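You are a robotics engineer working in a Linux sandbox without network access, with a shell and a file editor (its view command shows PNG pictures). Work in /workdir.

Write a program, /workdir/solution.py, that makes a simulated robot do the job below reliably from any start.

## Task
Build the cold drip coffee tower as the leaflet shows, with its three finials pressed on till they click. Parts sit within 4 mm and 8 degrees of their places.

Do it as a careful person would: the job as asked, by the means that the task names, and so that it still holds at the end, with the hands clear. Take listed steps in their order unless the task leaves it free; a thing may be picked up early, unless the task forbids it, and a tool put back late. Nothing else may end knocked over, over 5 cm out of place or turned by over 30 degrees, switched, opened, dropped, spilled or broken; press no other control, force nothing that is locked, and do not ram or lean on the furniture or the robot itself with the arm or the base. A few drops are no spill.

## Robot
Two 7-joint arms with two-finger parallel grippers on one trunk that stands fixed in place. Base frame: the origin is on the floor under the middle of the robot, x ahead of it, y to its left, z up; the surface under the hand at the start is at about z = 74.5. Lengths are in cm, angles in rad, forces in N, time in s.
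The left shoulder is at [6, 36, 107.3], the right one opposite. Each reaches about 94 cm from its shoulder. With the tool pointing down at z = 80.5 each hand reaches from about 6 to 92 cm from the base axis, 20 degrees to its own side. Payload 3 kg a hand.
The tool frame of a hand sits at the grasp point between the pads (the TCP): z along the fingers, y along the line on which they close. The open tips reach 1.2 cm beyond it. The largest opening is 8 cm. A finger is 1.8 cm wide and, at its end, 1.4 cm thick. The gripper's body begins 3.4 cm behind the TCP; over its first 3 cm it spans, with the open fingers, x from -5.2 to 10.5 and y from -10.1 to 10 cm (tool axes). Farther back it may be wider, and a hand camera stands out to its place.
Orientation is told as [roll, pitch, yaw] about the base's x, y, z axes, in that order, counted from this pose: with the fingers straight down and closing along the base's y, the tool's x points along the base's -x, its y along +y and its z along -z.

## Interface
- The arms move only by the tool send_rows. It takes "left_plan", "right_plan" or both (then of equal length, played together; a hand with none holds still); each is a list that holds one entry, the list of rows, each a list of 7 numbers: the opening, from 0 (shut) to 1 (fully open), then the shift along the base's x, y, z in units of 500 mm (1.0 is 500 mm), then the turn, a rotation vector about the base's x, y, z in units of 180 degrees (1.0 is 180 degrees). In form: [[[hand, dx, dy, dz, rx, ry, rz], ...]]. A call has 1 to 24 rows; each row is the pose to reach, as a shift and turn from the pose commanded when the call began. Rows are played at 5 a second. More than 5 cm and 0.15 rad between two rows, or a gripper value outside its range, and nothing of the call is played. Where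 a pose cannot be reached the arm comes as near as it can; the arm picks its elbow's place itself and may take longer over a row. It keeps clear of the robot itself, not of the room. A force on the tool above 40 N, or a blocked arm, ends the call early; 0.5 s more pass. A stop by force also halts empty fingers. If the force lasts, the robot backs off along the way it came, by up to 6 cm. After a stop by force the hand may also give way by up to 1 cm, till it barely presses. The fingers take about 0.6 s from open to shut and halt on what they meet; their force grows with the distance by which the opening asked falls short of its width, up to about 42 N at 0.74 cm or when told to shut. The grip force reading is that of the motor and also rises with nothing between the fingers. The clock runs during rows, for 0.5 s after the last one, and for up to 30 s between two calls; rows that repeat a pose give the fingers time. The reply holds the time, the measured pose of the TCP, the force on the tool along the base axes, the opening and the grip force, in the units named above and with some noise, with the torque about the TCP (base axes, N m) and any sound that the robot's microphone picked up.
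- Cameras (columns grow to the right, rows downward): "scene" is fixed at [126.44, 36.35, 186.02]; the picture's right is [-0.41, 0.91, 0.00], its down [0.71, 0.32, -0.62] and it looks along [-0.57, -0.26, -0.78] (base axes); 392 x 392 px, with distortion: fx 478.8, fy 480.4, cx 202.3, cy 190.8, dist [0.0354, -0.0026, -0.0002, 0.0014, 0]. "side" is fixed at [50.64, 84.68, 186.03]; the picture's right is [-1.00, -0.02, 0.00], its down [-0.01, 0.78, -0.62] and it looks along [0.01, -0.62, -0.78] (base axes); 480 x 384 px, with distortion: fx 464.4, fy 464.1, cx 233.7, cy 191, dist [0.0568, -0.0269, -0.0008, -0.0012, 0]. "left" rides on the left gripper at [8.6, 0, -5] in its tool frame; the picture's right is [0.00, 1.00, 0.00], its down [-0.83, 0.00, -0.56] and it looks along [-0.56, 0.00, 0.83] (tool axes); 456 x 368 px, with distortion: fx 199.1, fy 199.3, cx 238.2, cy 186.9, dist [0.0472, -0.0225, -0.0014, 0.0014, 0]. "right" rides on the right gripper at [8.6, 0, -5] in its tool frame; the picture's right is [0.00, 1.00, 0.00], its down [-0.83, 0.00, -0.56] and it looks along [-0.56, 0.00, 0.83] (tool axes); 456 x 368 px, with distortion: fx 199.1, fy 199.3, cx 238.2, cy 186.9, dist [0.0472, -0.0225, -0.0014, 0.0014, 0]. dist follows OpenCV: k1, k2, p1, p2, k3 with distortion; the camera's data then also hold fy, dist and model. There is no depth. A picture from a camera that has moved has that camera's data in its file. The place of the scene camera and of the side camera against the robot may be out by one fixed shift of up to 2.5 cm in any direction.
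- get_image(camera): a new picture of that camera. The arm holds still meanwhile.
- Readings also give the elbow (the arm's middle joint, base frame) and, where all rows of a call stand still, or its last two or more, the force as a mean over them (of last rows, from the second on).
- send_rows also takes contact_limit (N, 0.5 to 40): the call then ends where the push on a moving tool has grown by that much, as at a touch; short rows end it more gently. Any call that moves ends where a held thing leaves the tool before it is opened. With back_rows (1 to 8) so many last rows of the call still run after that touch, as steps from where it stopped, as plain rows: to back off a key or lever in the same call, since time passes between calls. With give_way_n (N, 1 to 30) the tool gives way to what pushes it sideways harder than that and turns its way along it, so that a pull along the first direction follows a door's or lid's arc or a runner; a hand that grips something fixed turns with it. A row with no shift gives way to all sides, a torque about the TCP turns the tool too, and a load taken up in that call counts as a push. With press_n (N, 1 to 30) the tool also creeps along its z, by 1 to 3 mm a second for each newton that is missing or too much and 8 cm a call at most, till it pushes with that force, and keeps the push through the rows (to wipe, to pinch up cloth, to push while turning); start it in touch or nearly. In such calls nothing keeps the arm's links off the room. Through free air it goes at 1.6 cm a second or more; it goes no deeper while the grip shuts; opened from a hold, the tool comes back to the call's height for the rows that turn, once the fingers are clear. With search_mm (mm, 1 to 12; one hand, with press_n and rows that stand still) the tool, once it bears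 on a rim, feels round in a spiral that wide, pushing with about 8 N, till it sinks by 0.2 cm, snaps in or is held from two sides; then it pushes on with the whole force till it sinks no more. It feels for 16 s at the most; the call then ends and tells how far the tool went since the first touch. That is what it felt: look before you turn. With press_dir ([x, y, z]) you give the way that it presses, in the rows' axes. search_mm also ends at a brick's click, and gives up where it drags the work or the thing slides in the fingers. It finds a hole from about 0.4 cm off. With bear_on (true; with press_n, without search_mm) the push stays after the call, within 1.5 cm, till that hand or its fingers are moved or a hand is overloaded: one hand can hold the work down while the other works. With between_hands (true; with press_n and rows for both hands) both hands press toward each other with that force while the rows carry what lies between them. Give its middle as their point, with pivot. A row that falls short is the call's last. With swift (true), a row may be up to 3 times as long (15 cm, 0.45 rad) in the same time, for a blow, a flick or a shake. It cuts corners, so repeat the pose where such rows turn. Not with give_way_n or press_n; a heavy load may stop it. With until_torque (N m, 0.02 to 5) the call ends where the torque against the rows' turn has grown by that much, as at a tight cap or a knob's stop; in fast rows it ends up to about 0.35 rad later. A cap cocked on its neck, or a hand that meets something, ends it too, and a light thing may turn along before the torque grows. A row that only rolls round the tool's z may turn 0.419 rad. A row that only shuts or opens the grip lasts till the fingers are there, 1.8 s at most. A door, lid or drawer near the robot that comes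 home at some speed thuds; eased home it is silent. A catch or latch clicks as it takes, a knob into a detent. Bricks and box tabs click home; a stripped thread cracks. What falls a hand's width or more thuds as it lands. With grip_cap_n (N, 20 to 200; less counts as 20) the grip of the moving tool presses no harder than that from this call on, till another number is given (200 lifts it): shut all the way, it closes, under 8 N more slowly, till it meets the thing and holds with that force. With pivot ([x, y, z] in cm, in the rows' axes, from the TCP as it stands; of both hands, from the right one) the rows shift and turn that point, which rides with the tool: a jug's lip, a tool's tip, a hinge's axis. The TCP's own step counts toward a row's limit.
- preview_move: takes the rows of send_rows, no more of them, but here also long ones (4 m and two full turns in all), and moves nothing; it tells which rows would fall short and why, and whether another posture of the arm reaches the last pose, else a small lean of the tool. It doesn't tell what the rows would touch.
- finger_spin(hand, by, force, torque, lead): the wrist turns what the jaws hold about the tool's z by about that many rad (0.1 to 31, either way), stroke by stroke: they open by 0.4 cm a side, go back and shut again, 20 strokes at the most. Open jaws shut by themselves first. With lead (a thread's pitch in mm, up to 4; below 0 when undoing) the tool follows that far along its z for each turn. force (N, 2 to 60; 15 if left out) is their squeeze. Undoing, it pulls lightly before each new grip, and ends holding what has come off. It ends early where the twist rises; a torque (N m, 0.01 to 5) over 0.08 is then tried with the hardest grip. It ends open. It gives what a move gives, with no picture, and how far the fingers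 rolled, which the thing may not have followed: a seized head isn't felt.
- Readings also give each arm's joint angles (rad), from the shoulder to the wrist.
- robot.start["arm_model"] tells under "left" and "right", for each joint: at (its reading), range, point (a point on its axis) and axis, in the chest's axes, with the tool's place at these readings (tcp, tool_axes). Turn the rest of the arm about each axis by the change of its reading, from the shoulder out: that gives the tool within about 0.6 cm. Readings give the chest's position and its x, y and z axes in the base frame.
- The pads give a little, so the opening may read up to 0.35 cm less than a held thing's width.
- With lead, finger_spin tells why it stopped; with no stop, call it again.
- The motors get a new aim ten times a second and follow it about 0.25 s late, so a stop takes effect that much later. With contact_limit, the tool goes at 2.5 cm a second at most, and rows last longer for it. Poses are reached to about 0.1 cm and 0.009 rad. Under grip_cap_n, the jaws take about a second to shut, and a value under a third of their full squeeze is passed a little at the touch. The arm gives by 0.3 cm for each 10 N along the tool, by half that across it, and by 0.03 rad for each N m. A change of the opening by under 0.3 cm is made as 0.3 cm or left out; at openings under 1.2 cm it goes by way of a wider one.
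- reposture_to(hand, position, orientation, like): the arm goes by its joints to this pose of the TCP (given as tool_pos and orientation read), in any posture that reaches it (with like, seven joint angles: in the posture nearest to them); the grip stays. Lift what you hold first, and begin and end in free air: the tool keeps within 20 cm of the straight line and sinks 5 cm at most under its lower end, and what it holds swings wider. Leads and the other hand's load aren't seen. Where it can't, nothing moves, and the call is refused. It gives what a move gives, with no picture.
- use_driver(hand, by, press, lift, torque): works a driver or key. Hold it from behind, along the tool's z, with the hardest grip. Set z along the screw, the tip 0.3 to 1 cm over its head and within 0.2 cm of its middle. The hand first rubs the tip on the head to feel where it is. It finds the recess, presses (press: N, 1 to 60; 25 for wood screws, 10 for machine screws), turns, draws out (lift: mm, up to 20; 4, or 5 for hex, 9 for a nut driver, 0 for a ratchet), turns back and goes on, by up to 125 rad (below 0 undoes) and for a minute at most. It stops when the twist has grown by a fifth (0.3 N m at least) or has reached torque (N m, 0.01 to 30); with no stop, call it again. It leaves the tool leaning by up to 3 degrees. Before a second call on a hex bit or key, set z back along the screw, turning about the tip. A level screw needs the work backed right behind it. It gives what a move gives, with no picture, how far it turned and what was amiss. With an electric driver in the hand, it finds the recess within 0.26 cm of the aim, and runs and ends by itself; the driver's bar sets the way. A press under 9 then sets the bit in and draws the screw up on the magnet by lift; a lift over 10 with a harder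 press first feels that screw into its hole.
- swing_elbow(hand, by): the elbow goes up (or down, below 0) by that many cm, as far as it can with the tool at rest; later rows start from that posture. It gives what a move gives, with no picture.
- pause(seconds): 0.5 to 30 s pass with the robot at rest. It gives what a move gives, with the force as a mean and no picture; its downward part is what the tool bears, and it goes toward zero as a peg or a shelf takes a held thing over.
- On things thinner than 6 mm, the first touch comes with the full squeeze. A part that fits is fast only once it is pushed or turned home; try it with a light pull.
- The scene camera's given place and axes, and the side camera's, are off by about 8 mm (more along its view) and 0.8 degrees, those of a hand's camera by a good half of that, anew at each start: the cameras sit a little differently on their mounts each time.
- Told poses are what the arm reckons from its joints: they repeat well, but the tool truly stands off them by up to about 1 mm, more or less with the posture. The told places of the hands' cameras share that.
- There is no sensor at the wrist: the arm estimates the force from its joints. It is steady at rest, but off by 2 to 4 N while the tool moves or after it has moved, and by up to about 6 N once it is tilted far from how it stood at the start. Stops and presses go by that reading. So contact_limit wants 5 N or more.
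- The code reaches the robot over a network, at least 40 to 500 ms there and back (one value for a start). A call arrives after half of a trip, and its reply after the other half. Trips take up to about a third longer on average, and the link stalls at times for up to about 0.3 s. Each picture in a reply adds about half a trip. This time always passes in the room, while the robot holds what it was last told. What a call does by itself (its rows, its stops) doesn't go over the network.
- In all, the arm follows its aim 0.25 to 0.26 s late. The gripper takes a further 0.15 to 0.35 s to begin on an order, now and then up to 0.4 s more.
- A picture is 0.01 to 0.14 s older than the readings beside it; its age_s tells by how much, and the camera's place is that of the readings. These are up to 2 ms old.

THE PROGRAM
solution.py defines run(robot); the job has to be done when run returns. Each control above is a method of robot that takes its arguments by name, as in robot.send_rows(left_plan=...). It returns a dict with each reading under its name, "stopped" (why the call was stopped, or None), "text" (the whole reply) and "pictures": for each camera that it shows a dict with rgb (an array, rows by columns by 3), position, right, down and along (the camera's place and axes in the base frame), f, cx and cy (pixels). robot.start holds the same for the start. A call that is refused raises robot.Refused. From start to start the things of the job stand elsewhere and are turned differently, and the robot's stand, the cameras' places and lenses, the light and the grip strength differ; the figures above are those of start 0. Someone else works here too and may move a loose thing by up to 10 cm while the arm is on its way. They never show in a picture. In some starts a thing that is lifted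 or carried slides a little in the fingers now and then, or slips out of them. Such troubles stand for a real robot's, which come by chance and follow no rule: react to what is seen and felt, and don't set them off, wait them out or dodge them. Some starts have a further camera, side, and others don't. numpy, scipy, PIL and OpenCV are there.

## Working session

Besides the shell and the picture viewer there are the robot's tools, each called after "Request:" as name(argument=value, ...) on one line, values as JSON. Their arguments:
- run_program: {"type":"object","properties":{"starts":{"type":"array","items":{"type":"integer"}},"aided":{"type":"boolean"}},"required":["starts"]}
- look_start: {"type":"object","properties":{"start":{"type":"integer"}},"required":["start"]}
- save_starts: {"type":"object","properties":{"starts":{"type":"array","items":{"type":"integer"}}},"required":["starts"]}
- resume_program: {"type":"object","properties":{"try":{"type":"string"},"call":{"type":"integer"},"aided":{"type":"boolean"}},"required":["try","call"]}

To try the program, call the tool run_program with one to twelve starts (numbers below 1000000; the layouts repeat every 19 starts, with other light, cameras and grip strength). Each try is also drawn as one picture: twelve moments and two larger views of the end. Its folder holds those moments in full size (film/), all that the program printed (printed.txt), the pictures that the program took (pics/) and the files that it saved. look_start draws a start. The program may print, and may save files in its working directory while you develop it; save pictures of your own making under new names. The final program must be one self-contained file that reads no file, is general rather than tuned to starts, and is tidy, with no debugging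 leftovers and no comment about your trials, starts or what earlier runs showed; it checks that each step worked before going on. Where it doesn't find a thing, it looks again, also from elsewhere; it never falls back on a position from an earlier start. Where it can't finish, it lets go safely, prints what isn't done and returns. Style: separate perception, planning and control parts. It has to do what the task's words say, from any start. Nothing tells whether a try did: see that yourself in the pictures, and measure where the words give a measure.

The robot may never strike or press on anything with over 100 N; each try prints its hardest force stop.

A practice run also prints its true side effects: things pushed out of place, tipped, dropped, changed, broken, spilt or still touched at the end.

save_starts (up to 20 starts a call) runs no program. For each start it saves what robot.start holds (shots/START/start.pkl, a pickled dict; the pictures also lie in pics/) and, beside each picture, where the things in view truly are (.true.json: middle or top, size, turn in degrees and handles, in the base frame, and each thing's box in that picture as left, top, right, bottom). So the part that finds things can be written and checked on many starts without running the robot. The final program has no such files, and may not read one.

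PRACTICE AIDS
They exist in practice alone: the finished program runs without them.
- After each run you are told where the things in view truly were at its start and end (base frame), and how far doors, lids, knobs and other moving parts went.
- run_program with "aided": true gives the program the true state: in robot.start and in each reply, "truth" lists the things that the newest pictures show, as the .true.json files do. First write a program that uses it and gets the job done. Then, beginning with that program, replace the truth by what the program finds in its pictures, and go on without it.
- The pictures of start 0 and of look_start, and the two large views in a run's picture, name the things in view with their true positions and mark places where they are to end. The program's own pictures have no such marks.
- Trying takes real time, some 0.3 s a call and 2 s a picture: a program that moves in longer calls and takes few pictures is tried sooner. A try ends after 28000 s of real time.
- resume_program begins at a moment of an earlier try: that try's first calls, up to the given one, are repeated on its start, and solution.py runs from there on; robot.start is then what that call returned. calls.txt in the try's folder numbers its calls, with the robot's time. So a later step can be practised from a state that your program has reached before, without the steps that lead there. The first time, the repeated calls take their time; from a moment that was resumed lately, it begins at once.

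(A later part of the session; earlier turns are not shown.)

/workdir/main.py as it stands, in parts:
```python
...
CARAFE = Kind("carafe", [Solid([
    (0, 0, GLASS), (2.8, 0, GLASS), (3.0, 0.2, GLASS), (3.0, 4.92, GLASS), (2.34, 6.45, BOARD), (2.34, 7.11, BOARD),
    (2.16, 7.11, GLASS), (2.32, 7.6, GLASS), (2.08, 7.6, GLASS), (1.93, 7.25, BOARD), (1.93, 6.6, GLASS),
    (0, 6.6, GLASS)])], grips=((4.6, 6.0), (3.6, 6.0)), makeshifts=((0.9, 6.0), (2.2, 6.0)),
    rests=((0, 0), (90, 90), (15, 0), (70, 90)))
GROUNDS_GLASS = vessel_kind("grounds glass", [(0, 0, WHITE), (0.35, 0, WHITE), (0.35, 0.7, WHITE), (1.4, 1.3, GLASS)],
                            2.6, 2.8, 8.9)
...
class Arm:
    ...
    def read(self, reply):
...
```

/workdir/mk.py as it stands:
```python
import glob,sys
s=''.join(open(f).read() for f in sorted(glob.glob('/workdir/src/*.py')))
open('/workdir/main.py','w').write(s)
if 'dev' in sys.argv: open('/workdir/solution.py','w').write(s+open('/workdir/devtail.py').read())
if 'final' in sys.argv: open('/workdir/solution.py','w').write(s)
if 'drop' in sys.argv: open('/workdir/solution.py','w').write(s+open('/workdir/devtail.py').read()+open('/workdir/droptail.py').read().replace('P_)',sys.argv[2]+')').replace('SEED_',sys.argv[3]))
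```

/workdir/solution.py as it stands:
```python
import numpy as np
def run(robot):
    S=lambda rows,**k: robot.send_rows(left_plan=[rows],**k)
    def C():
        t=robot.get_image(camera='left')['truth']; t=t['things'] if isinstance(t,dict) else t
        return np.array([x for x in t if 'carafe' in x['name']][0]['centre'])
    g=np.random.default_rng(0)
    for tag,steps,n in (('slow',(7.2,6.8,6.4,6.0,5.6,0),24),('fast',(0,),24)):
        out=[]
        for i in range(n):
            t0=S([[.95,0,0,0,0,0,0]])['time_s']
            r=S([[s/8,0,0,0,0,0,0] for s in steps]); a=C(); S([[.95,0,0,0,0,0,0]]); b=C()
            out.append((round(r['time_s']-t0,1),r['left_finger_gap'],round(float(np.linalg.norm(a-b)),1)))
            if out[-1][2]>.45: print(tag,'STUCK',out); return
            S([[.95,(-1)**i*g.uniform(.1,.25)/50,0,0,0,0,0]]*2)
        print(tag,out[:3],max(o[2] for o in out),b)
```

```bash
cd /workdir && python mk.py dev && python - <<'E'
s=open('xtail.py').read().replace('SET_','{53.14:(GROUNDS_GLASS,7.3,0,False),40.72:(CARAFE,4.6,0,False),53.45:(CARAFE,4.6,0,True),61.64:(CARAFE,3.6,30,False),49.27:(CARAFE,4.6,0,False),40.92:(CARAFE,3.6,30,False),64.24:(CARAFE,4.6,0,True),53.77:(CARAFE,3.6,30,False),51.78:(GROUNDS_GLASS,7.3,0,False)}')
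open('solution.py','a').write(s)
E
python -c "import ast;ast.parse(open('/workdir/solution.py').read())"; cat lg.sh; cat rp.py
```

```text
#!/bin/bash
# usage: lg.sh dir [grep pattern]
grep -v "as much as was asked" runs/$1/dev.txt | grep -v "send_rows  \['stops so far[^']*'\]" | sed 's/; the commanded pose is now the measured one//; s/stopped in row//' | grep -E "${2:-.}" | cut -c1-${3:-170}
from dev import *
import glob,functools
class Run:
    def __init__(s,d):
        s.d='runs/'+d; s.L=pickle.load(open(s.d+'/log.pkl','rb')); s.V=[l for l in s.L if l['ev']=='view']; s.E=[l for l in s.L if l['ev'] not in('view','play')]
        s.F=sorted([f for f in glob.glob(s.d+'/pics/*.png') if not os.path.basename(f).startswith('000')],key=lambda f:int(os.path.basename(f).split('_')[0]))
        assert len(s.F)>=len(s.V),(len(s.F),len(s.V))
    def view(s,n):
        l=s.V[n]; v=m.View(dict(l['pic'],rgb=np.ascontiguousarray(cv2.imread(s.F[n])[...,::-1])),l['mount'],l['gap'],part(l['load'])); v.n=n; v.truth=l['truth']; v.side=l['side']; return v
    def views(s,e): return [s.view(n) for n in e['views']]
    def bench(s,e):
        B=m.Bench(e['height'],e['outline']); B.mats=[m.Prism(*x) for x in e['mats']]; B.parts=[part(p) for p in e['parts']]
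        B.fixtures=[part(x) if isinstance(x[0],str) else m.Prism(*x) for x in e['fix']]; B.bare=s.E[0]['bare']; return B
    def tower(s,e,B):
        T=m.Tower(B.parts[e['seats'][0]])
        for seat,i in zip(T.seats,e['seats']): seat.part=None if i is None else B.parts[i]
        return T
    def events(s,ev,kind=None):
        return [e for e in s.E if e['ev']==ev and (kind is None or (e['load'] if ev=='load' else e['parts'][e['part']])[0]==kind)]
def part(p): return p and m.Part(getattr(m,p[0]),p[1].copy(),p[2])
```

Request:
run_program(starts=[0,2,4,7,11,12,13,17], aided=true)

```text
start 0: the program crashed; ended at 117 s after 72 calls; force stops 0; side effects: none; picture: runs/022_start0/film.png
truly, at the start (base frame, cm): drip tower base middle [44.1, 3.4, 76.3], turned 85.0 degrees; drip carafe middle [51.9, 23.2, 79.3], turned -86.0 degrees; short tower post middle [62.9, 30.4, 81.8], turned -86.0 degrees; long tower post middle [63.0, -14.3, 82.4], turned -96.0 degrees; short tower post middle [63.2, 25.9, 81.8], turned -86.0 degrees; long tower post middle [62.5, -18.7, 82.4], turned -96.0 degrees; short tower post middle [63.5, 21.5, 81.8], turned -86.0 degrees; long tower post middle [62.0, -23.2, 82.4], turned -96.0 degrees; tower deck middle [46.0, 36.5, 77.1], turned -86.0 degrees; tower deck middle [44.8, -28.6, 77.1], turned -96.0 degrees; grounds glass middle [74.6, 38.3, 77.3], turned 104.0 degrees; filter stone middle [36.3, 23.6, 78.6], turned 28.0 degrees; water flask middle [65.1, -33.0, 80.4], turned 3.0 degrees; flask lid middle [54.3, -15.8, 77.0], turned -96.0 degrees; finial middle [46.0, -10.5, 76.5], turned -60.0 degrees; finial middle [41.7, -16.2, 76.5], turned -90.0 degrees
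truly, at the end (base frame, cm): drip tower base middle [44.1, 3.4, 76.3], turned 85.0 degrees; drip carafe middle [51.9, 23.2, 79.3], turned -86.0 degrees; short tower post middle [62.9, 30.4, 81.8], turned -86.0 degrees; long tower post middle [63.0, -14.3, 82.4], turned -96.0 degrees; short tower post middle [63.2, 25.9, 81.8], turned -86.0 degrees; long tower post middle [62.5, -18.7, 82.4], turned -96.0 degrees; short tower post middle [63.5, 21.5, 81.8], turned -86.0 degrees; long tower post middle [62.0, -23.2, 82.4], turned -96.0 degrees; tower deck middle [46.0, 36.5, 77.1], turned -86.0 degrees; tower deck middle [44.8, -28.6, 77.1], turned -96.0 degrees; grounds glass middle [74.6, 38.3, 77.3], turned 104.0 degrees; filter stone middle [36.3, 23.6, 78.6], turned 28.0 degrees; water flask middle [65.1, -33.0, 80.4], turned 3.0 degrees; flask lid middle [54.3, -15.8, 77.0], turned -96.0 degrees; finial middle [46.0, -10.5, 76.5], turned -60.0 degrees; finial middle [41.7, -16.2, 76.5], turned -90.0 degrees
Traceback (most recent call last):
  File "solution.py", line 2623, in run
    mv=Move(0,0,tools.reshape(-1,4,4)[np.argmin(c)],w); b.approach(arm,part,mv,views); arm.go(mv.take,1.0)
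                                                        ~~~~~~~~~~^^^^^^^^^^^^^^^^^^^
  File "solution.py", line 2214, in approach
    raise Mishap(f"the {arm.side} arm finds no way to the {part.kind.name}")
<run_path>.Mishap: the left arm finds no way to the grounds glass

start 2: the program ran to its end; ended at 1135 s after 770 calls; force stops 0; side effects: dt carafe is still touched; picture: runs/022_start2/film.png
truly, at the start (base frame, cm): drip tower base middle [58.6, 0.5, 76.3], turned 79.0 degrees; drip carafe middle [64.7, 18.5, 79.3], turned 161.0 degrees; short tower post middle [74.2, 27.6, 81.8], turned -91.0 degrees; long tower post middle [73.0, -18.0, 82.4], turned -90.0 degrees; short tower post middle [74.1, 23.1, 81.8], turned -91.0 degrees; long tower post middle [73.0, -22.5, 82.4], turned -90.0 degrees; short tower post middle [74.0, 18.6, 81.8], turned -91.0 degrees; long tower post middle [73.0, -27.0, 82.4], turned -90.0 degrees; tower deck middle [57.9, 35.1, 77.1], turned -91.0 degrees; tower deck middle [56.5, -34.2, 77.1], turned -90.0 degrees; grounds glass middle [82.7, 31.0, 77.3], turned -130.0 degrees; filter stone middle [49.3, 23.0, 79.1], turned -15.0 degrees; water flask middle [75.6, -43.4, 80.4], turned 113.0 degrees; flask lid middle [66.3, -19.9, 77.0], turned -153.0 degrees; finial middle [58.1, -22.4, 76.5], turned -4.0 degrees; finial middle [59.8, -14.3, 75.5], turned -92.0 degrees
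truly, at the end (base frame, cm): drip tower base middle [58.6, 0.5, 76.3], turned 79.0 degrees; drip carafe middle [64.2, 17.7, 79.5], turned -179.0 degrees; short tower post middle [74.2, 27.6, 81.8], turned -91.0 degrees; long tower post middle [73.0, -18.0, 82.4], turned -90.0 degrees; short tower post middle [74.1, 23.1, 81.8], turned -91.0 degrees; long tower post middle [73.0, -22.5, 82.4], turned -90.0 degrees; short tower post middle [74.0, 18.6, 81.8], turned -91.0 degrees; long tower post middle [73.0, -27.0, 82.4], turned -90.0 degrees; tower deck middle [57.9, 35.1, 77.1], turned -91.0 degrees; tower deck middle [56.5, -34.2, 77.1], turned -90.0 degrees; grounds glass middle [82.7, 31.0, 77.3], turned -130.0 degrees; filter stone middle [49.3, 23.0, 79.1], turned -15.0 degrees; water flask middle [75.6, -43.4, 80.4], turned 113.0 degrees; flask lid middle [66.3, -19.9, 77.0], turned -153.0 degrees; finial middle [58.1, -22.4, 76.5], turned -4.0 degrees; finial middle [59.8, -14.3, 75.5], turned -92.0 degrees
STUCK [5.98, 5.98, 5.98]
carafe 4.6 0 False cycles 207 gaps 5.76 5.98 [-0.4 -0.7  0.2]

start 4: the program ran to its end; ended at 1229 s after 777 calls; force stops 0; side effects: none; picture: runs/022_start4/film.png
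truly, at the start (base frame, cm): drip tower base middle [57.9, 5.8, 76.3], turned 63.0 degrees; drip carafe middle [62.7, 26.0, 79.3], turned -112.0 degrees; short tower post middle [71.2, 32.4, 81.8], turned -89.0 degrees; long tower post middle [72.1, -13.3, 82.4], turned -89.0 degrees; short tower post middle [71.3, 27.9, 81.8], turned -89.0 degrees; long tower post middle [72.2, -17.8, 82.4], turned -89.0 degrees; short tower post middle [71.4, 23.4, 81.8], turned -89.0 degrees; long tower post middle [72.3, -22.3, 82.4], turned -89.0 degrees; tower deck middle [54.5, 39.2, 77.1], turned -89.0 degrees; tower deck middle [56.0, -29.9, 77.1], turned -89.0 degrees; grounds glass middle [69.4, 43.3, 80.1], turned -89.0 degrees; filter stone middle [50.9, 25.4, 79.1], turned -89.0 degrees; water flask middle [77.5, -29.6, 80.4], turned 100.0 degrees; flask lid middle [64.0, -12.2, 77.0], turned -132.0 degrees; finial middle [57.9, -19.1, 76.5], turned 99.0 degrees; finial middle [56.4, -15.3, 76.5], turned -3.0 degrees
truly, at the end (base frame, cm): drip tower base middle [57.9, 5.8, 76.3], turned 63.0 degrees; drip carafe middle [63.3, 25.8, 79.3], turned -105.0 degrees; short tower post middle [71.2, 32.4, 81.8], turned -89.0 degrees; long tower post middle [72.1, -13.3, 82.4], turned -89.0 degrees; short tower post middle [71.3, 27.9, 81.8], turned -89.0 degrees; long tower post middle [72.2, -17.8, 82.4], turned -89.0 degrees; short tower post middle [71.4, 23.4, 81.8], turned -89.0 degrees; long tower post middle [72.3, -22.3, 82.4], turned -89.0 degrees; tower deck middle [54.5, 39.2, 77.1], turned -89.0 degrees; tower deck middle [56.0, -29.9, 77.1], turned -89.0 degrees; grounds glass middle [69.4, 43.3, 80.1], turned -89.0 degrees; filter stone middle [50.9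, 25.4, 79.1], turned -89.0 degrees; water flask middle [77.5, -29.6, 80.4], turned 100.0 degrees; flask lid middle [64.0, -12.2, 77.0], turned -132.0 degrees; finial middle [57.9, -19.1, 76.5], turned 99.0 degrees; finial middle [56.4, -15.3, 76.5], turned -3.0 degrees
carafe 4.6 0 True cycles 210 gaps 5.78 5.99 [ 0.6 -0.2  0. ]

start 7: the program ran to its end; ended at 1241 s after 898 calls; force stops 9, the hardest at 52 N; side effects: none; picture: runs/022_start7/film.png
truly, at the start (base frame, cm): drip tower base middle [46.5, 10.6, 76.3], turned -98.0 degrees; drip carafe middle [42.3, 27.4, 79.3], turned 42.0 degrees; short tower post middle [56.5, 35.7, 81.8], turned -99.0 degrees; long tower post middle [58.0, -8.0, 82.4], turned -90.0 degrees; short tower post middle [55.8, 31.3, 81.8], turned -99.0 degrees; long tower post middle [58.0, -12.5, 82.4], turned -90.0 degrees; short tower post middle [55.0, 26.9, 81.8], turned -99.0 degrees; long tower post middle [58.0, -17.0, 82.4], turned -90.0 degrees; tower deck middle [41.4, 45.5, 77.1], turned -99.0 degrees; tower deck middle [41.5, -24.2, 77.1], turned -90.0 degrees; grounds glass middle [56.8, 59.2, 77.3], turned -12.0 degrees; filter stone middle [35.2, 32.7, 79.1], turned -99.0 degrees; water flask middle [63.0, -32.2, 80.4], turned 72.0 degrees; flask lid middle [50.3, -7.4, 77.0], turned -116.0 degrees; finial middle [43.5, -10.1, 76.5], turned 145.0 degrees; finial middle [36.1, -13.6, 76.5], turned 130.0 degrees
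truly, at the end (base frame, cm): drip tower base middle [46.5, 10.6, 76.3], turned -98.0 degrees; drip carafe middle [48.7, 35.5, 79.3], turned 36.0 degrees; short tower post middle [56.6, 35.8, 81.8], turned -99.0 degrees; long tower post middle [58.0, -8.0, 82.4], turned -90.0 degrees; short tower post middle [55.9, 31.4, 81.8], turned -99.0 degrees; long tower post middle [58.0, -12.5, 82.4], turned -90.0 degrees; short tower post middle [55.2, 26.9, 81.8], turned -99.0 degrees; long tower post middle [58.0, -17.0, 82.4], turned -90.0 degrees; tower deck middle [41.5, 45.6, 77.1], turned -99.0 degrees; tower deck middle [41.5, -24.2, 77.1], turned -90.0 degrees; grounds glass middle [56.8, 59.2, 77.3], turned -12.0 degrees; filter stone middle [35.3, 32.7, 79.1], turned -99.0 degrees; water flask middle [63.0, -32.2, 80.4], turned 72.0 degrees; flask lid middle [50.3, -7.4, 77.0], turned -116.0 degrees; finial middle [43.5, -10.1, 76.5], turned 145.0 degrees; finial middle [36.1, -13.6, 76.5], turned 130.0 degrees
carafe 3.6 30 False cycles 210 gaps 0.0 5.95 [4.3 3.2 0. ]

start 11: the program ran to its end; ended at 443 s after 300 calls; force stops 0; side effects: dt carafe is still touched; picture: runs/022_start11/film.png
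truly, at the start (base frame, cm): drip tower base middle [54.4, 5.8, 76.3], turned -26.0 degrees; drip carafe middle [59.6, 24.3, 79.3], turned -136.0 degrees; short tower post middle [65.9, 32.5, 81.8], turned -89.0 degrees; long tower post middle [69.7, -13.1, 82.4], turned -91.0 degrees; short tower post middle [66.0, 28.0, 81.8], turned -89.0 degrees; long tower post middle [69.6, -17.6, 82.4], turned -91.0 degrees; short tower post middle [66.1, 23.5, 81.8], turned -89.0 degrees; long tower post middle [69.5, -22.1, 82.4], turned -91.0 degrees; tower deck middle [49.2, 39.3, 77.1], turned -89.0 degrees; tower deck middle [52.8, -29.0, 77.1], turned -91.0 degrees; grounds glass middle [68.2, 47.4, 79.9], turned -125.0 degrees; filter stone middle [46.7, 27.1, 79.1], turned 89.0 degrees; water flask middle [71.4, -40.7, 80.4], turned 97.0 degrees; flask lid middle [61.1, -15.4, 77.0], turned -91.0 degrees; finial middle [39.3, -15.5, 75.5], turned 94.0 degrees; finial middle [54.4, -15.2, 76.5], turned -157.0 degrees
truly, at the end (base frame, cm): drip tower base middle [54.4, 5.8, 76.3], turned -26.0 degrees; drip carafe middle [60.2, 23.7, 79.4], turned -137.0 degrees; short tower post middle [65.9, 32.5, 81.8], turned -89.0 degrees; long tower post middle [69.7, -13.1, 82.4], turned -91.0 degrees; short tower post middle [66.0, 28.0, 81.8], turned -89.0 degrees; long tower post middle [69.6, -17.6, 82.4], turned -91.0 degrees; short tower post middle [66.1, 23.5, 81.8], turned -89.0 degrees; long tower post middle [69.5, -22.1, 82.4], turned -91.0 degrees; tower deck middle [49.2, 39.3, 77.1], turned -89.0 degrees; tower deck middle [52.8, -29.0, 77.1], turned -91.0 degrees; grounds glass middle [68.2, 47.4, 79.9], turned -125.0 degrees; filter stone middle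 [46.7, 27.1, 79.1], turned 89.0 degrees; water flask middle [71.4, -40.7, 80.4], turned 97.0 degrees; flask lid middle [61.1, -15.4, 77.0], turned -91.0 degrees; finial middle [39.3, -15.5, 75.5], turned 94.0 degrees; finial middle [54.4, -15.2, 76.5], turned -157.0 degrees
STUCK [5.97, 5.92, 5.94]
carafe 4.6 0 False cycles 66 gaps 5.83 6.0 [ 0.6 -0.6  0.1]

start 12: the program ran to its end; ended at 1020 s after 828 calls; force stops 7, the hardest at 53 N; side effects: none; picture: runs/022_start12/film.png
truly, at the start (base frame, cm): drip tower base middle [42.3, -4.4, 76.3], turned -179.0 degrees; drip carafe middle [50.7, 16.3, 79.3], turned 58.0 degrees; short tower post middle [57.2, 22.3, 81.8], turned -91.0 degrees; long tower post middle [57.8, -22.3, 82.4], turned -85.0 degrees; short tower post middle [57.1, 17.8, 81.8], turned -91.0 degrees; long tower post middle [58.2, -26.8, 82.4], turned -85.0 degrees; short tower post middle [57.0, 13.3, 81.8], turned -91.0 degrees; long tower post middle [58.6, -31.2, 82.4], turned -85.0 degrees; tower deck middle [40.8, 29.8, 77.1], turned -91.0 degrees; tower deck middle [42.9, -40.0, 77.1], turned -85.0 degrees; grounds glass middle [60.4, 36.7, 79.9], turned -47.0 degrees; filter stone middle [40.4, 16.8, 79.1], turned 32.0 degrees; water flask middle [60.2, -49.3, 80.4], turned -103.0 degrees; flask lid middle [49.6, -25.6, 77.0], turned -85.0 degrees; finial middle [30.7, -23.5, 75.5], turned 101.0 degrees; finial middle [39.8, -28.5, 76.5], turned -85.0 degrees
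truly, at the end (base frame, cm): drip tower base middle [42.3, -4.4, 76.3], turned -179.0 degrees; drip carafe middle [53.9, 19.7, 79.3], turned 70.0 degrees; short tower post middle [57.3, 22.4, 81.8], turned -91.0 degrees; long tower post middle [57.8, -22.3, 82.4], turned -85.0 degrees; short tower post middle [57.3, 17.8, 81.8], turned -105.0 degrees; long tower post middle [58.2, -26.8, 82.4], turned -85.0 degrees; short tower post middle [57.2, 13.4, 81.8], turned -91.0 degrees; long tower post middle [58.6, -31.2, 82.4], turned -85.0 degrees; tower deck middle [40.9, 29.8, 77.1], turned -91.0 degrees; tower deck middle [42.9, -40.0, 77.1], turned -85.0 degrees; grounds glass middle [60.4, 36.8, 79.9], turned -47.0 degrees; filter stone middle [40.5, 16.8, 79.1], turned 32.0 degrees; water flask middle [60.2, -49.3, 80.4], turned -103.0 degrees; flask lid middle [49.6, -25.6, 77.0], turned -85.0 degrees; finial middle [30.7, -23.5, 75.5], turned 101.0 degrees; finial middle [39.8, -28.5, 76.5], turned -85.0 degrees
carafe 3.6 30 False cycles 210 gaps 0.0 5.85 [3.1 3.4 0. ]

start 13: the program ran to its end; ended at 1145 s after 777 calls; force stops 0; side effects: none; picture: runs/022_start13/film.png
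truly, at the start (base frame, cm): drip tower base middle [60.7, 8.8, 76.3], turned -103.0 degrees; drip carafe middle [67.1, 24.8, 79.3], turned -110.0 degrees; short tower post middle [75.4, 36.8, 81.8], turned -81.0 degrees; long tower post middle [73.0, -8.0, 82.4], turned -90.0 degrees; short tower post middle [76.1, 32.4, 81.8], turned -81.0 degrees; long tower post middle [73.0, -12.5, 82.4], turned -90.0 degrees; short tower post middle [76.9, 28.0, 81.8], turned -81.0 degrees; long tower post middle [73.0, -17.0, 82.4], turned -90.0 degrees; tower deck middle [58.0, 41.3, 77.1], turned -81.0 degrees; tower deck middle [56.5, -24.2, 77.1], turned -90.0 degrees; grounds glass middle [85.3, 46.4, 77.3], turned -80.0 degrees; filter stone middle [56.2, 27.1, 79.1], turned -81.0 degrees; water flask middle [75.3, -34.3, 80.4], turned -114.0 degrees; flask lid middle [64.5, -10.5, 77.0], turned -90.0 degrees; finial middle [57.0, -8.0, 76.5], turned -90.0 degrees; finial middle [54.5, -12.5, 76.5], turned -90.0 degrees
truly, at the end (base frame, cm): drip tower base middle [60.7, 8.8, 76.3], turned -103.0 degrees; drip carafe middle [67.3, 24.8, 79.3], turned -120.0 degrees; short tower post middle [75.4, 36.9, 81.8], turned -81.0 degrees; long tower post middle [73.0, -8.0, 82.4], turned -90.0 degrees; short tower post middle [76.1, 32.4, 81.8], turned -81.0 degrees; long tower post middle [73.0, -12.5, 82.4], turned -90.0 degrees; short tower post middle [76.9, 28.0, 81.8], turned -81.0 degrees; long tower post middle [73.0, -17.0, 82.4], turned -90.0 degrees; tower deck middle [58.0, 41.3, 77.1], turned -81.0 degrees; tower deck middle [56.5, -24.2, 77.1], turned -90.0 degrees; grounds glass middle [85.3, 46.4, 77.3], turned -80.0 degrees; filter stone middle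 [56.2, 27.1, 79.1], turned -81.0 degrees; water flask middle [75.3, -34.3, 80.4], turned -114.0 degrees; flask lid middle [64.5, -10.5, 77.0], turned -90.0 degrees; finial middle [57.0, -8.0, 76.5], turned -90.0 degrees; finial middle [54.5, -12.5, 76.5], turned -90.0 degrees
carafe 4.6 0 True cycles 210 gaps 5.82 6.0 [0.2 0.  0. ]

start 17: the program ran to its end; ended at 1226 s after 829 calls; force stops 4, the hardest at 47 N; side effects: none; picture: runs/022_start17/film.png
truly, at the start (base frame, cm): drip tower base middle [57.5, 4.5, 76.3], turned -126.0 degrees; drip carafe middle [63.7, 23.3, 79.3], turned -58.0 degrees; short tower post middle [73.6, 32.6, 81.8], turned -90.0 degrees; long tower post middle [73.0, -13.0, 82.4], turned -90.0 degrees; short tower post middle [73.6, 28.1, 81.8], turned -90.0 degrees; long tower post middle [73.0, -17.5, 82.4], turned -90.0 degrees; short tower post middle [73.5, 23.6, 81.8], turned -90.0 degrees; long tower post middle [73.0, -22.0, 82.4], turned -90.0 degrees; tower deck middle [57.1, 39.9, 77.1], turned -90.0 degrees; tower deck middle [56.5, -29.2, 77.1], turned -90.0 degrees; grounds glass middle [82.2, 49.2, 77.3], turned 119.0 degrees; filter stone middle [51.8, 24.4, 79.1], turned 92.0 degrees; water flask middle [76.7, -36.9, 80.4], turned 159.0 degrees; flask lid middle [64.5, -15.5, 77.0], turned -90.0 degrees; finial middle [58.2, -18.1, 76.5], turned -40.0 degrees; finial middle [52.9, -10.9, 76.5], turned 119.0 degrees
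truly, at the end (base frame, cm): drip tower base middle [57.5, 4.5, 76.3], turned -126.0 degrees; drip carafe middle [67.4, 26.4, 79.3], turned -69.0 degrees; short tower post middle [73.6, 32.7, 81.8], turned -90.0 degrees; long tower post middle [73.0, -13.0, 82.4], turned -90.0 degrees; short tower post middle [73.6, 28.2, 81.8], turned -90.0 degrees; long tower post middle [73.0, -17.5, 82.4], turned -90.0 degrees; short tower post middle [73.6, 23.7, 81.8], turned -90.0 degrees; long tower post middle [73.0, -22.0, 82.4], turned -90.0 degrees; tower deck middle [57.1, 39.9, 77.1], turned -90.0 degrees; tower deck middle [56.5, -29.2, 77.1], turned -90.0 degrees; grounds glass middle [82.2, 49.2, 77.3], turned 119.0 degrees; filter stone middle [51.9, 24.4, 79.1], turned 92.0 degrees; water flask middle [76.7, -36.9, 80.4], turned 159.0 degrees; flask lid middle [64.5, -15.5, 77.0], turned -90.0 degrees; finial middle [58.2, -18.1, 76.5], turned -40.0 degrees; finial middle [52.9, -10.9, 76.5], turned 119.0 degrees
carafe 3.6 30 False cycles 210 gaps 0.0 5.81 [3.3 3.1 0. ]
```

```bash
cd /workdir && cat src/f_find.py
```

```text
# ---- Finding the table, the mats, the leaflet and the parts ----------------------------

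RANDOM = np.random.default_rng(0)
score_of = operator.attrgetter("score")


def evolve(score, population, spread, rounds=8, keep=16, children=16):
    """A random search for the parameters with the highest score."""
    for k in range(rounds + 1):
        values = score(population)
        order = np.argsort(-values)[:keep]
        best, value = population[order[0]], values[order[0]]
        offspring = np.repeat(population[order], children, 0)
        population = np.r_[population[order], offspring + RANDOM.normal(size=offspring.shape) * spread * 0.72 ** k]
    return best, float(value)


def flat_poses(parameters, height):
    """Poses on a level surface from x, y and yaw."""
    return make_pose(parameters[..., :3] * [1, 1, 0] + UP * height, turn(parameters[..., 2:3] * UP))


def find_table(evidence, height):
    grid = lattice(np.arange(10.0, 125), np.arange(-95.0, 96), [height])[:, :, 0]
    colours = evidence.at(grid)
    wood = ndimage.binary_opening(colours[..., TABLE] + colours[..., MAT] + colours[..., BOARD] > 0.55, iterations=2)
    labels, _ = ndimage.label(ndimage.binary_dilation(wood, iterations=2))
    top = wood & (labels == 1 + np.argmax(np.bincount(labels.ravel())[1:]))
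    return cv2.convexHull(grid[top][:, :2].astype(np.float32))[:, 0].astype(float)


def find_mats(evidence, bench):
    step, (low, high) = 0.3, (bench.outline.min(0), bench.outline.max(0))
    grid = lattice(np.arange(low[0], high[0], step), np.arange(low[1], high[1], step), [bench.height + MAT_HEIGHT])[:, :, 0]
    colours = evidence.at(grid)
    contrast = colours[..., MAT] - colours[..., TABLE]
    labels, count = ndimage.label(ndimage.binary_opening((contrast > 0.2) & (bench.inset(grid) > 0), iterations=2))
    side = np.c_[np.ones(30), np.linspace(-0.95, 0.95, 30)]
    rim = np.r_[side, -side, side[:, ::-1], -side[:, ::-1]]

    def score(boxes):
        def band(grow):
            local = np.pad(rim * boxes[:, None, 3:] + grow * np.trunc(rim), ((0, 0), (0, 0), (0, 1)))
            return sample(contrast, (to_world(flat_poses(boxes, 0), local)[..., 1::-1] - low[::-1]) / step).mean(1)
        return band(-0.25) + band(-1.0) - band(0.25) - band(1.0)

    mats = []
    for label in np.flatnonzero(np.bincount(labels.ravel())[1:] * step ** 2 > 120) + 1:
        centre, size, angle = cv2.minAreaRect(grid[labels == label][:, :2].astype(np.float32))
        start = np.array([[*centre, np.radians(angle), size[0] / 2, size[1] / 2]])
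        box, _ = evolve(score, start, [0.6, 0.6, 0.04, 0.6, 0.6], rounds=12)
        section = [(-box[3], -1), (box[3], -1), (box[3], MAT_HEIGHT), (-box[3], MAT_HEIGHT)]
        mats.append(Prism(flat_poses(box, bench.height), section, box[4]))
    return mats


def find_bare(evidence, bench):
    """Places with some flat table or mat around them on which there is nothing but parts of the kit."""
    low, high = bench.outline.min(0), bench.outline.max(0)
    grid = lattice(np.arange(low[0], high[0]), np.arange(low[1], high[1]), [0.0])[:, :, 0]
    grid[..., 2] = bench.floor(grid)
    colours = evidence.at(grid)
    empty = ndimage.minimum_filter(ndimage.uniform_filter(colours[..., TABLE] + colours[..., MAT], 3), 5) > 0.55
    for part in bench.parts:
        empty |= part.distance(grid + UP) < 4
    flat = ndimage.maximum_filter(grid[..., 2], 7) == ndimage.minimum_filter(grid[..., 2], 7)
    return grid[::2, ::2][(empty & flat & (bench.inset(grid) > 7))[::2, ::2]]


def find_leaflet(evidence, bench):
    """The leaflet is a white board that leans back from a front edge on the table."""
    board = np.r_[lattice(np.arange(3.0, 24, 4), np.arange(-18.0, 19, 6)).reshape(-1, 2),
                  lattice([0.8], np.arange(-20.0, 21, 2))[0], lattice(np.arange(2.0, 20, 2), [-20.2, 20.2]).reshape(-1, 2)]
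    board = np.c_[0.5 * board[:, 0], board[:, 1], 0.7 + 0.866 * board[:, 0]]
    beside = np.r_[lattice([-1.0], np.arange(-22.0, 23, 2), [0]).reshape(-1, 3),
                   lattice(np.arange(0.0, 8), [-22.0, 22.0], [0]).reshape(-1, 3)]

    def score(places):
        poses = flat_poses(places, bench.height)
        on, off = (evidence.at(to_world(poses, points)) for points in (board, beside))
        return (on[..., WHITE] - on[..., TABLE]).mean(1) + 0.6 * (off[..., TABLE] - off[..., WHITE]).mean(1)

    places = lattice(np.arange(45.0, 105, 3), np.arange(-48.0, 49, 6), np.arange(-0.8, 0.9, 0.2)).reshape(-1, 3)
    place, value = evolve(score, places, [1.5, 3, 0.08], keep=8, children=8)
    return [Prism(flat_poses(place, bench.height), LEAFLET_SECTION, LEAFLET_HALF_WIDTH + 0.5)] if value > 0.55 else []


class ColourSpace:
    """The materials that the views show at each point of a block of space."""

    def __init__(self, evidence, bench, low, high, step):
        self.low, self.step = np.array(low, float), step
        self.grid = lattice(*[np.arange(a, b, step, dtype=np.float32) for a, b in zip(low, high)])
        self.values = np.stack([evidence.at(layer) for layer in np.moveaxis(self.grid, 2, 0)], 2)
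        self.values[bench.inset(self.grid[:, :, 0]) < -1] = 0

    def erase(self, thing, margin):
        """Takes away what a known thing explains, and counts its inside against other parts."""
        first = np.maximum((thing.centre - thing.reach - margin - self.low) // self.step, 0).astype(int)
        block = tuple(slice(a, a + int(2 * (thing.reach + margin) / self.step) + 2) for a in first)
        distances = thing.distance(self.grid[block])
        self.values[block][distances < margin] = 0
        self.values[block][distances < -0.3, TABLE] = 3

    def at(self, points, materials):
        cells = np.clip(((points - self.low) / self.step + 0.5).astype(int), 0, np.array(self.values.shape[:3]) - 1)
        return self.values[cells[..., 0], cells[..., 1], cells[..., 2], materials]

    def seeds(self, kind, count):
        """The places that look most like the middle of a part of this kind."""
        width = np.clip(kind.radius * 0.4, 0.4, 3.0) / self.step
        likeness = self.values[..., kind.colour] - 0.5 * (self.values[..., TABLE] + self.values[..., MAT])
        likeness = ndimage.gaussian_filter(likeness, (width, width, min(width, 0.3 * kind.height / self.step)), mode="nearest")
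        best, layer = likeness.max(2), likeness.argmax(2)
        peaks = np.argwhere((best == ndimage.maximum_filter(best, int(2 * max(kind.radius, 1.5) / self.step) | 1)) & (best > 0.08))
        peaks = peaks[np.argsort(-best[tuple(peaks.T)])[:count]]
        return [self.grid[i, j, layer[i, j]].astype(float) for i, j in peaks]


def pose_from(kind, centre, axis):
    axes = swing(UP, unit(axis))
    return make_pose(centre - axes @ kind.middle, axes)


def guesses(kind, seed, space, bench):
    """Poses near a seed in which the part stands, lies or leans and fills the space of its colours."""
    chosen = RANDOM.permutation(np.flatnonzero(kind.colours < SHADE))[:110]
    core = kind.skin[chosen] - min(0.3, kind.height / 4) * kind.normals[chosen]
    shell = (kind.skin + 1.3 * kind.normals)[RANDOM.permutation(len(kind.skin))[:90]]

    def poses(rows):
        axis = unit(rows[..., 3:])
        lift = np.maximum(bench.floor(rows[..., :3]), bench.perch(seed)) + kind.rest_height(axis) + rows[..., 2]
        return pose_from(kind, rows[..., :3] * [1, 1, 0] + lift[..., None] * UP, axis)

    def score(rows):
        placed = poses(rows)
        within, around = to_world(placed, core), to_world(placed, shell)
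        value = space.at(within, kind.colours[chosen]) - 0.3 * (space.at(within, TABLE) + space.at(within, MAT))
        above = around[..., 2] > bench.height + 0.3
        beside = (space.at(around, kind.colour) * above).sum(1) / (above.sum(1) + 1)
        return value.mean(1) - 0.6 * beside - 0.02 * np.abs(rows[:, 2]) - (rows[:, 2] < -1.1) - (rows[:, 2] > 3)

    found = []
    for lean, wobble in ((0, 0), (0.6, 0.12), (np.pi / 2, 0.12))[:1 if kind in (BASE, HOLDER) else 3]:
        count = 500 if lean else 150
        axes = np.sin(lean) * heading(RANDOM.uniform(0, 2 * np.pi, count)) + np.cos(lean) * UP
        places = seed[:2] + RANDOM.normal(size=(count, 2)) * 0.3 * kind.radius
        places += axes[:, :2] * RANDOM.uniform(-0.35, 0.35, (count, 1)) * kind.height
        population = np.c_[places, RANDOM.uniform(0, 1.2, count), axes]
        row, value = evolve(score, population, [0.5, 0.5, 0.4, wobble, wobble, wobble], rounds=6, keep=10, children=12)
        found.append((value, poses(row)))
    top = max(value for value, _ in found)
    return [pose for value, pose in found if value > max(0.1, top - 0.15)]


def best_views(centre, views, count):
    """The nearest views that show a place."""
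    shown = [view for view in views if view.shows(view.project(centre[None]))[0]]
    return sorted(shown, key=lambda view: np.linalg.norm(view.eye - centre))[:count]


def colour_match(part, views, evidence, things):
    """How far the part shows in its own colours, and its main colour ends at its outline."""
    kind, hits, spills = part.kind, np.zeros((SHADE, 2)), [np.zeros(5)]
    chosen = np.flatnonzero(kind.colours < SHADE)[::max(1, len(kind.skin) // 250)]
    colours = kind.colours[chosen]
    points, normals = to_world(part.pose, kind.skin[chosen]), kind.normals[chosen] @ part.pose[:3, :3].T
    for view in views:
        image, pixels = evidence.images[view], view.project(points)
        shows = view.shows(pixels) & ((unit(view.eye - points) * normals).sum(1) > 0.3)
        shows[shows] = ~hidden(points[shows], view.eye, [part, *things, *load_of(view)])
        values = sample(image, pixels[shows]) / 255
        values[:, BOARD] += 0.7 * values[:, DARK]  # boards in shadow
        matches = values[np.arange(len(values)), colours[shows]] + 0.3 * (1 - values[:, SHADE])
        np.add.at(hits, colours[shows], np.c_[matches, np.ones(len(values))])
        hull = cv2.convexHull(view.project(to_world(part.pose, kind.skin + 0.5 * kind.normals)).astype(np.float32))[:, 0]
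        rim = np.concatenate([np.linspace(a, b, 1 + int(np.linalg.norm(a - b)), False) for a, b in zip(hull, np.roll(hull, -1, 0))])
        rim += 1.5 * unit(rim - rim.mean(0))
        spills.append(sample(image, rim[view.shows(rim)])[:, kind.colour] / 255)
    weights = np.sqrt(hits[:, 1])
    match = (hits[:, 0] / (hits[:, 1] + 1e-6)) @ weights / (weights.sum() + 1e-6)
    return float(match * (1 - np.concatenate(spills).mean()) ** 2)


def with_best_spin(kind, pose, evidence):
    """Turns the base or a deck about its axis to where its three pins or holes show."""
    spins = pose @ spun(np.arange(0, 2 * np.pi / 3, 0.02))
    colours = evidence.at(to_world(spins, PIN_PLACES + UP * (kind.height - (0.6 if kind is BASE else 0))))
    return spins[np.argmin(ndimage.uniform_filter1d(colours[..., BOARD].sum(1), 5, mode="wrap"))]


def variants(kind, pose):
    """A guess, and the same turned end for end."""
    return [pose] + [pose_from(kind, Part(kind, pose).centre, -pose[:3, 2])] * (not kind.keyed)


def rests(part, bench, things):
    """1 where the part bears on something; less where it hovers over that, or reaches into it."""
    drops = np.arange(0, 2.1, 0.1)
    points = (part.skin(200) - np.multiply.outer(drops, UP)[:, None]).astype(np.float32)
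    near = [thing for thing in bench.mats + bench.stands + things
            if np.linalg.norm(thing.centre - part.centre) < thing.reach + part.reach + 2]
    gaps = np.array([part.centre[2] - part.kind.rest_height(part.axis) - bench.height - drops]
                    + [thing.distance(points).min(1) for thing in near])
    bears = (gaps < np.minimum(gaps[:, :1], 0) - 0.1).any(0)
    misfit = max(drops[np.argmax(np.r_[bears[:-1], True])] - 0.15, -gaps[:, 0].min())
    return 0.7 + 0.3 * float(np.exp(-(misfit / {FINIAL: 0.5, DECK: 2.0}.get(part.kind, 0.9)) ** 4))


def examine(kind, pose, evidence, bench, things):
    """Fits a guess to the views and scores it by edges, colours and how it rests."""
    views = best_views(Part(kind, pose).centre, evidence.views, 5)
    if len(views) < 2:
        return Part(kind, pose)
    if kind.keyed:
        pose = with_best_spin(kind, pose, evidence)
    lean = 0.01 if kind in (BASE, HOLDER) else 0.15

    def fitted(start, blurs):
        motion, edges = fit_parts([Part(kind, start)], views, things, spring(0.6, [lean, lean, 0.15]), blurs)
        part = Part(kind, motion @ start)
        plausible = rests(part, bench, things) * (0.9 if part.axis[2] < -0.5 else 1)
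        return replace(part, score=float(np.sqrt(edges * colour_match(part, views, evidence, things))) * plausible)

    part = fitted(pose, COARSE_TO_FINE)
    slides = (-0.5, 0.5) if 0.25 < part.score < SURE_SCORE else ()  # one ring is easily taken for the next
    return max([part] + [fitted(shifted(part.pose, slide * part.axis), FINE) for slide in slides], key=score_of)


class Gleam:
    """The brass that some views show round a place. Being a mirror, brass is sure to show its
    colour only where it reflects the light from above."""

    def __init__(self, centre, views, evidence):
        self.views, self.maps, self.totals = views, [], []
        self.points, self.normals, colours, self.areas = FINIAL.solids[0].surface(0.27)
        self.bore = colours == DARK
        for view in views:
            window = Evidence.silhouette(view, centre + 2.3 * unit(FINIAL.skin - FINIAL.middle))
            colours = evidence.images[view].astype(np.float32) / 255
            brass = (colours[..., BRASS] + colours[..., WHITE]) * window
            self.maps.append(np.dstack([brass, colours[..., [TABLE, MAT, BOARD]].sum(2)]))
            depth = (centre - view.eye) @ view.pose[:3, 2]
            self.totals.append(brass.sum() * depth ** 3 / np.linalg.norm(centre - view.eye) / view.focal.prod())

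    def overlap(self, poses):
        """How well a finial in each of these poses accounts for it, from 0 to 1."""
        points = to_world(poses, self.points).astype(np.float32)
        normals = (self.normals @ np.swapaxes(poses[:, :3, :3], 1, 2)).astype(np.float32)
        shares = []
        for view, image, total in zip(self.views, self.maps, self.totals):
            towards = unit(view.eye - points.mean((0, 1))).astype(np.float32)
            facing = np.maximum(normals @ towards, 0)
            lit = np.clip(3 * (2 * facing * normals[..., 2] - towards[2]) + 0.5, 0, 1)
            brass, floor = np.moveaxis(sample(image, view.project(points)), -1, 0)
            right = (facing * np.where(self.bore, 0.3, 1) * brass) @ self.areas
            wrong = (facing * np.where(self.bore, floor, lit * (1 - brass) + (1 - lit) * floor)) @ self.areas
            shares.append(right / (np.maximum(total, right) + wrong + 0.1))
        return np.mean(shares, 0)


def finial_near(seed, evidence, bench, things):
    """The finial that best accounts for the brass near a place, however it is turned."""
    views = best_views(seed, evidence.views, 7)
    around = seed + 0.7 * np.r_[np.eye(3), -np.eye(2, 3)]
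    views = [view for view in views if hidden(around, view.eye, things + load_of(view)).sum() < 2][:5]
    if len(views) < 2:
        return Part(FINIAL, make_pose(seed))
    gleam, found = Gleam(seed, views, evidence), []
    for tilt, wobble, bonus in ((0, 0, -0.02), (np.pi / 2, 0.25, 0), (2.5, 0.25, -0.02)):
        axes = np.sin(tilt) * heading(RANDOM.uniform(0, 2 * np.pi, 400)) + np.cos(tilt) * UP
        rows = np.c_[seed + RANDOM.normal(size=(400, 3)) * [0.4, 0.4, 0.6], axes]
        row, _ = evolve(lambda rows: gleam.overlap(pose_from(FINIAL, rows[:, :3], rows[:, 3:])), rows,
                        [0.25] * 3 + [wobble] * 3, rounds=7, keep=10, children=10)
        pose = pose_from(FINIAL, row[:3], row[3:])
        motion, edges = fit_parts([Part(FINIAL, pose)], views, things, spring(0.15, 0.4 * wobble + 0.002), COARSE_TO_FINE[1:])
        part = Part(FINIAL, motion @ pose)
        part.score = float(np.sqrt(edges * gleam.overlap(part.pose[None])[0])) * rests(part, bench, things) + bonus
        found.append(part)
    return max(found, key=score_of)


def clash(part, thing):
    """Whether the two cannot both be there."""
    def overlap(a, b):
        return (b.distance(to_world(a.pose, a.kind.skin)) < -0.25).mean() > 0.12

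    if np.linalg.norm(part.centre - thing.centre) > part.reach + thing.reach:
        return False
    if not isinstance(thing, Part):
        return overlap(part, thing)
    twin = thing.kind is part.kind and np.linalg.norm(part.centre - thing.centre) < 1.2
    return twin or overlap(part, thing) or overlap(thing, part)


def best_set(candidates, wanted):
    """The candidates that fit together and have the highest score in all."""
    sets = [[]]
    for part in sorted(candidates, key=lambda part: -part.score):
        clashes = {other for other in set(itertools.chain(*sets)) if clash(part, other)}
        sets += [chosen + [part] for chosen in sets
                 if not clashes.intersection(chosen) and sum(other.kind is part.kind for other in chosen) < wanted[part.kind]]
        sets = sorted(sets, key=lambda chosen: -sum(other.score - LEAST_SCORE for other in chosen))[:200]
    return sets[0]


def find_parts(wanted, views, bench, known, low, high, height=15, keen=False):
    """Looks between two corners of the table for parts, given as kinds with counts, beside the known things."""
    found, space = [], None
    for group in SEARCH_ORDER:
        kinds, things, candidates = [kind for kind in group if wanted.get(kind)], known + found, []
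        if not kinds:
            continue
        evidence = Evidence(views, bench, things, keen)
        if space is None or (found and found[-1].kind in (BASE, DECK)):
            space = ColourSpace(evidence, bench, [*low, bench.height + 0.4], [*high, bench.height + height], 0.6)
        for thing in things:
            space.erase(thing, 0.4 if isinstance(thing, Part) else 1.5)
        for kind in kinds:
            for seed in space.seeds(kind, wanted[kind] + 3):
                poses = guesses(kind, seed, space, bench)
                if kind is FINIAL:
                    candidates += [finial_near(Part(kind, pose).centre, evidence, bench, things) for pose in poses[:1]]
                else:
                    candidates += [examine(kind, other, evidence, bench, things)
                                   for pose in poses for other in variants(kind, pose)]
        found += best_set([part for part in candidates if part.score > LEAST_SCORE
                           and not any(clash(part, other) for other in things)], wanted)
    return found


LEAST_SCORE, SURE_SCORE = 0.35, 0.55
SEARCH_ORDER = [(BASE, DECK), (SHORT_POST, LONG_POST, HOLDER), (CARAFE, GROUNDS_GLASS, FLASK), (STONE, LID), (FINIAL,)]
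CONTENTS = {BASE: 1, DECK: 2, SHORT_POST: 3, LONG_POST: 3, CARAFE: 1, GROUNDS_GLASS: 1, FLASK: 1, STONE: 1, LID: 1, FINIAL: 3}


def stands_under(part, bench):
    """The peg of a post that stands on a mat, or the battens under a deck there."""
    floor = bench.floor(part.centre)
    foot = np.r_[part.centre[:2], floor]
    if floor == bench.height or part.axis[2] < 0.98:
        return []
    if part.kind is DECK:
        axes = max((part.pose @ spun(np.arange(3) * 2 * np.pi / 3))[:, :3, :3], key=lambda axes: abs(axes[0, 0]))
        return [Prism(make_pose(foot + axes @ place, axes), BATTEN_SECTION, 0.6) for place in BATTEN_PLACES]
    return [Part(PEG, make_pose(foot))] if part.kind in (SHORT_POST, LONG_POST) else []


def survey_bench(views, height):
    bench = Bench(height)
    evidence = Evidence(views, bench)
    bench.outline = find_table(evidence, height)
    bench.mats, bench.fixtures = find_mats(evidence, bench), find_leaflet(evidence, bench)
    found = find_parts({**CONTENTS, HOLDER: 2}, views, bench, bench.things(), bench.outline.min(0), bench.outline.max(0))
    bench.parts = [part for part in found if part.kind is not HOLDER]
    bench.fixtures += [part for part in found if part.kind is HOLDER]
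    bench.bare = find_bare(evidence, bench)
    bench.stands = [stand for part in bench.parts for stand in stands_under(part, bench)]
    return bench
```

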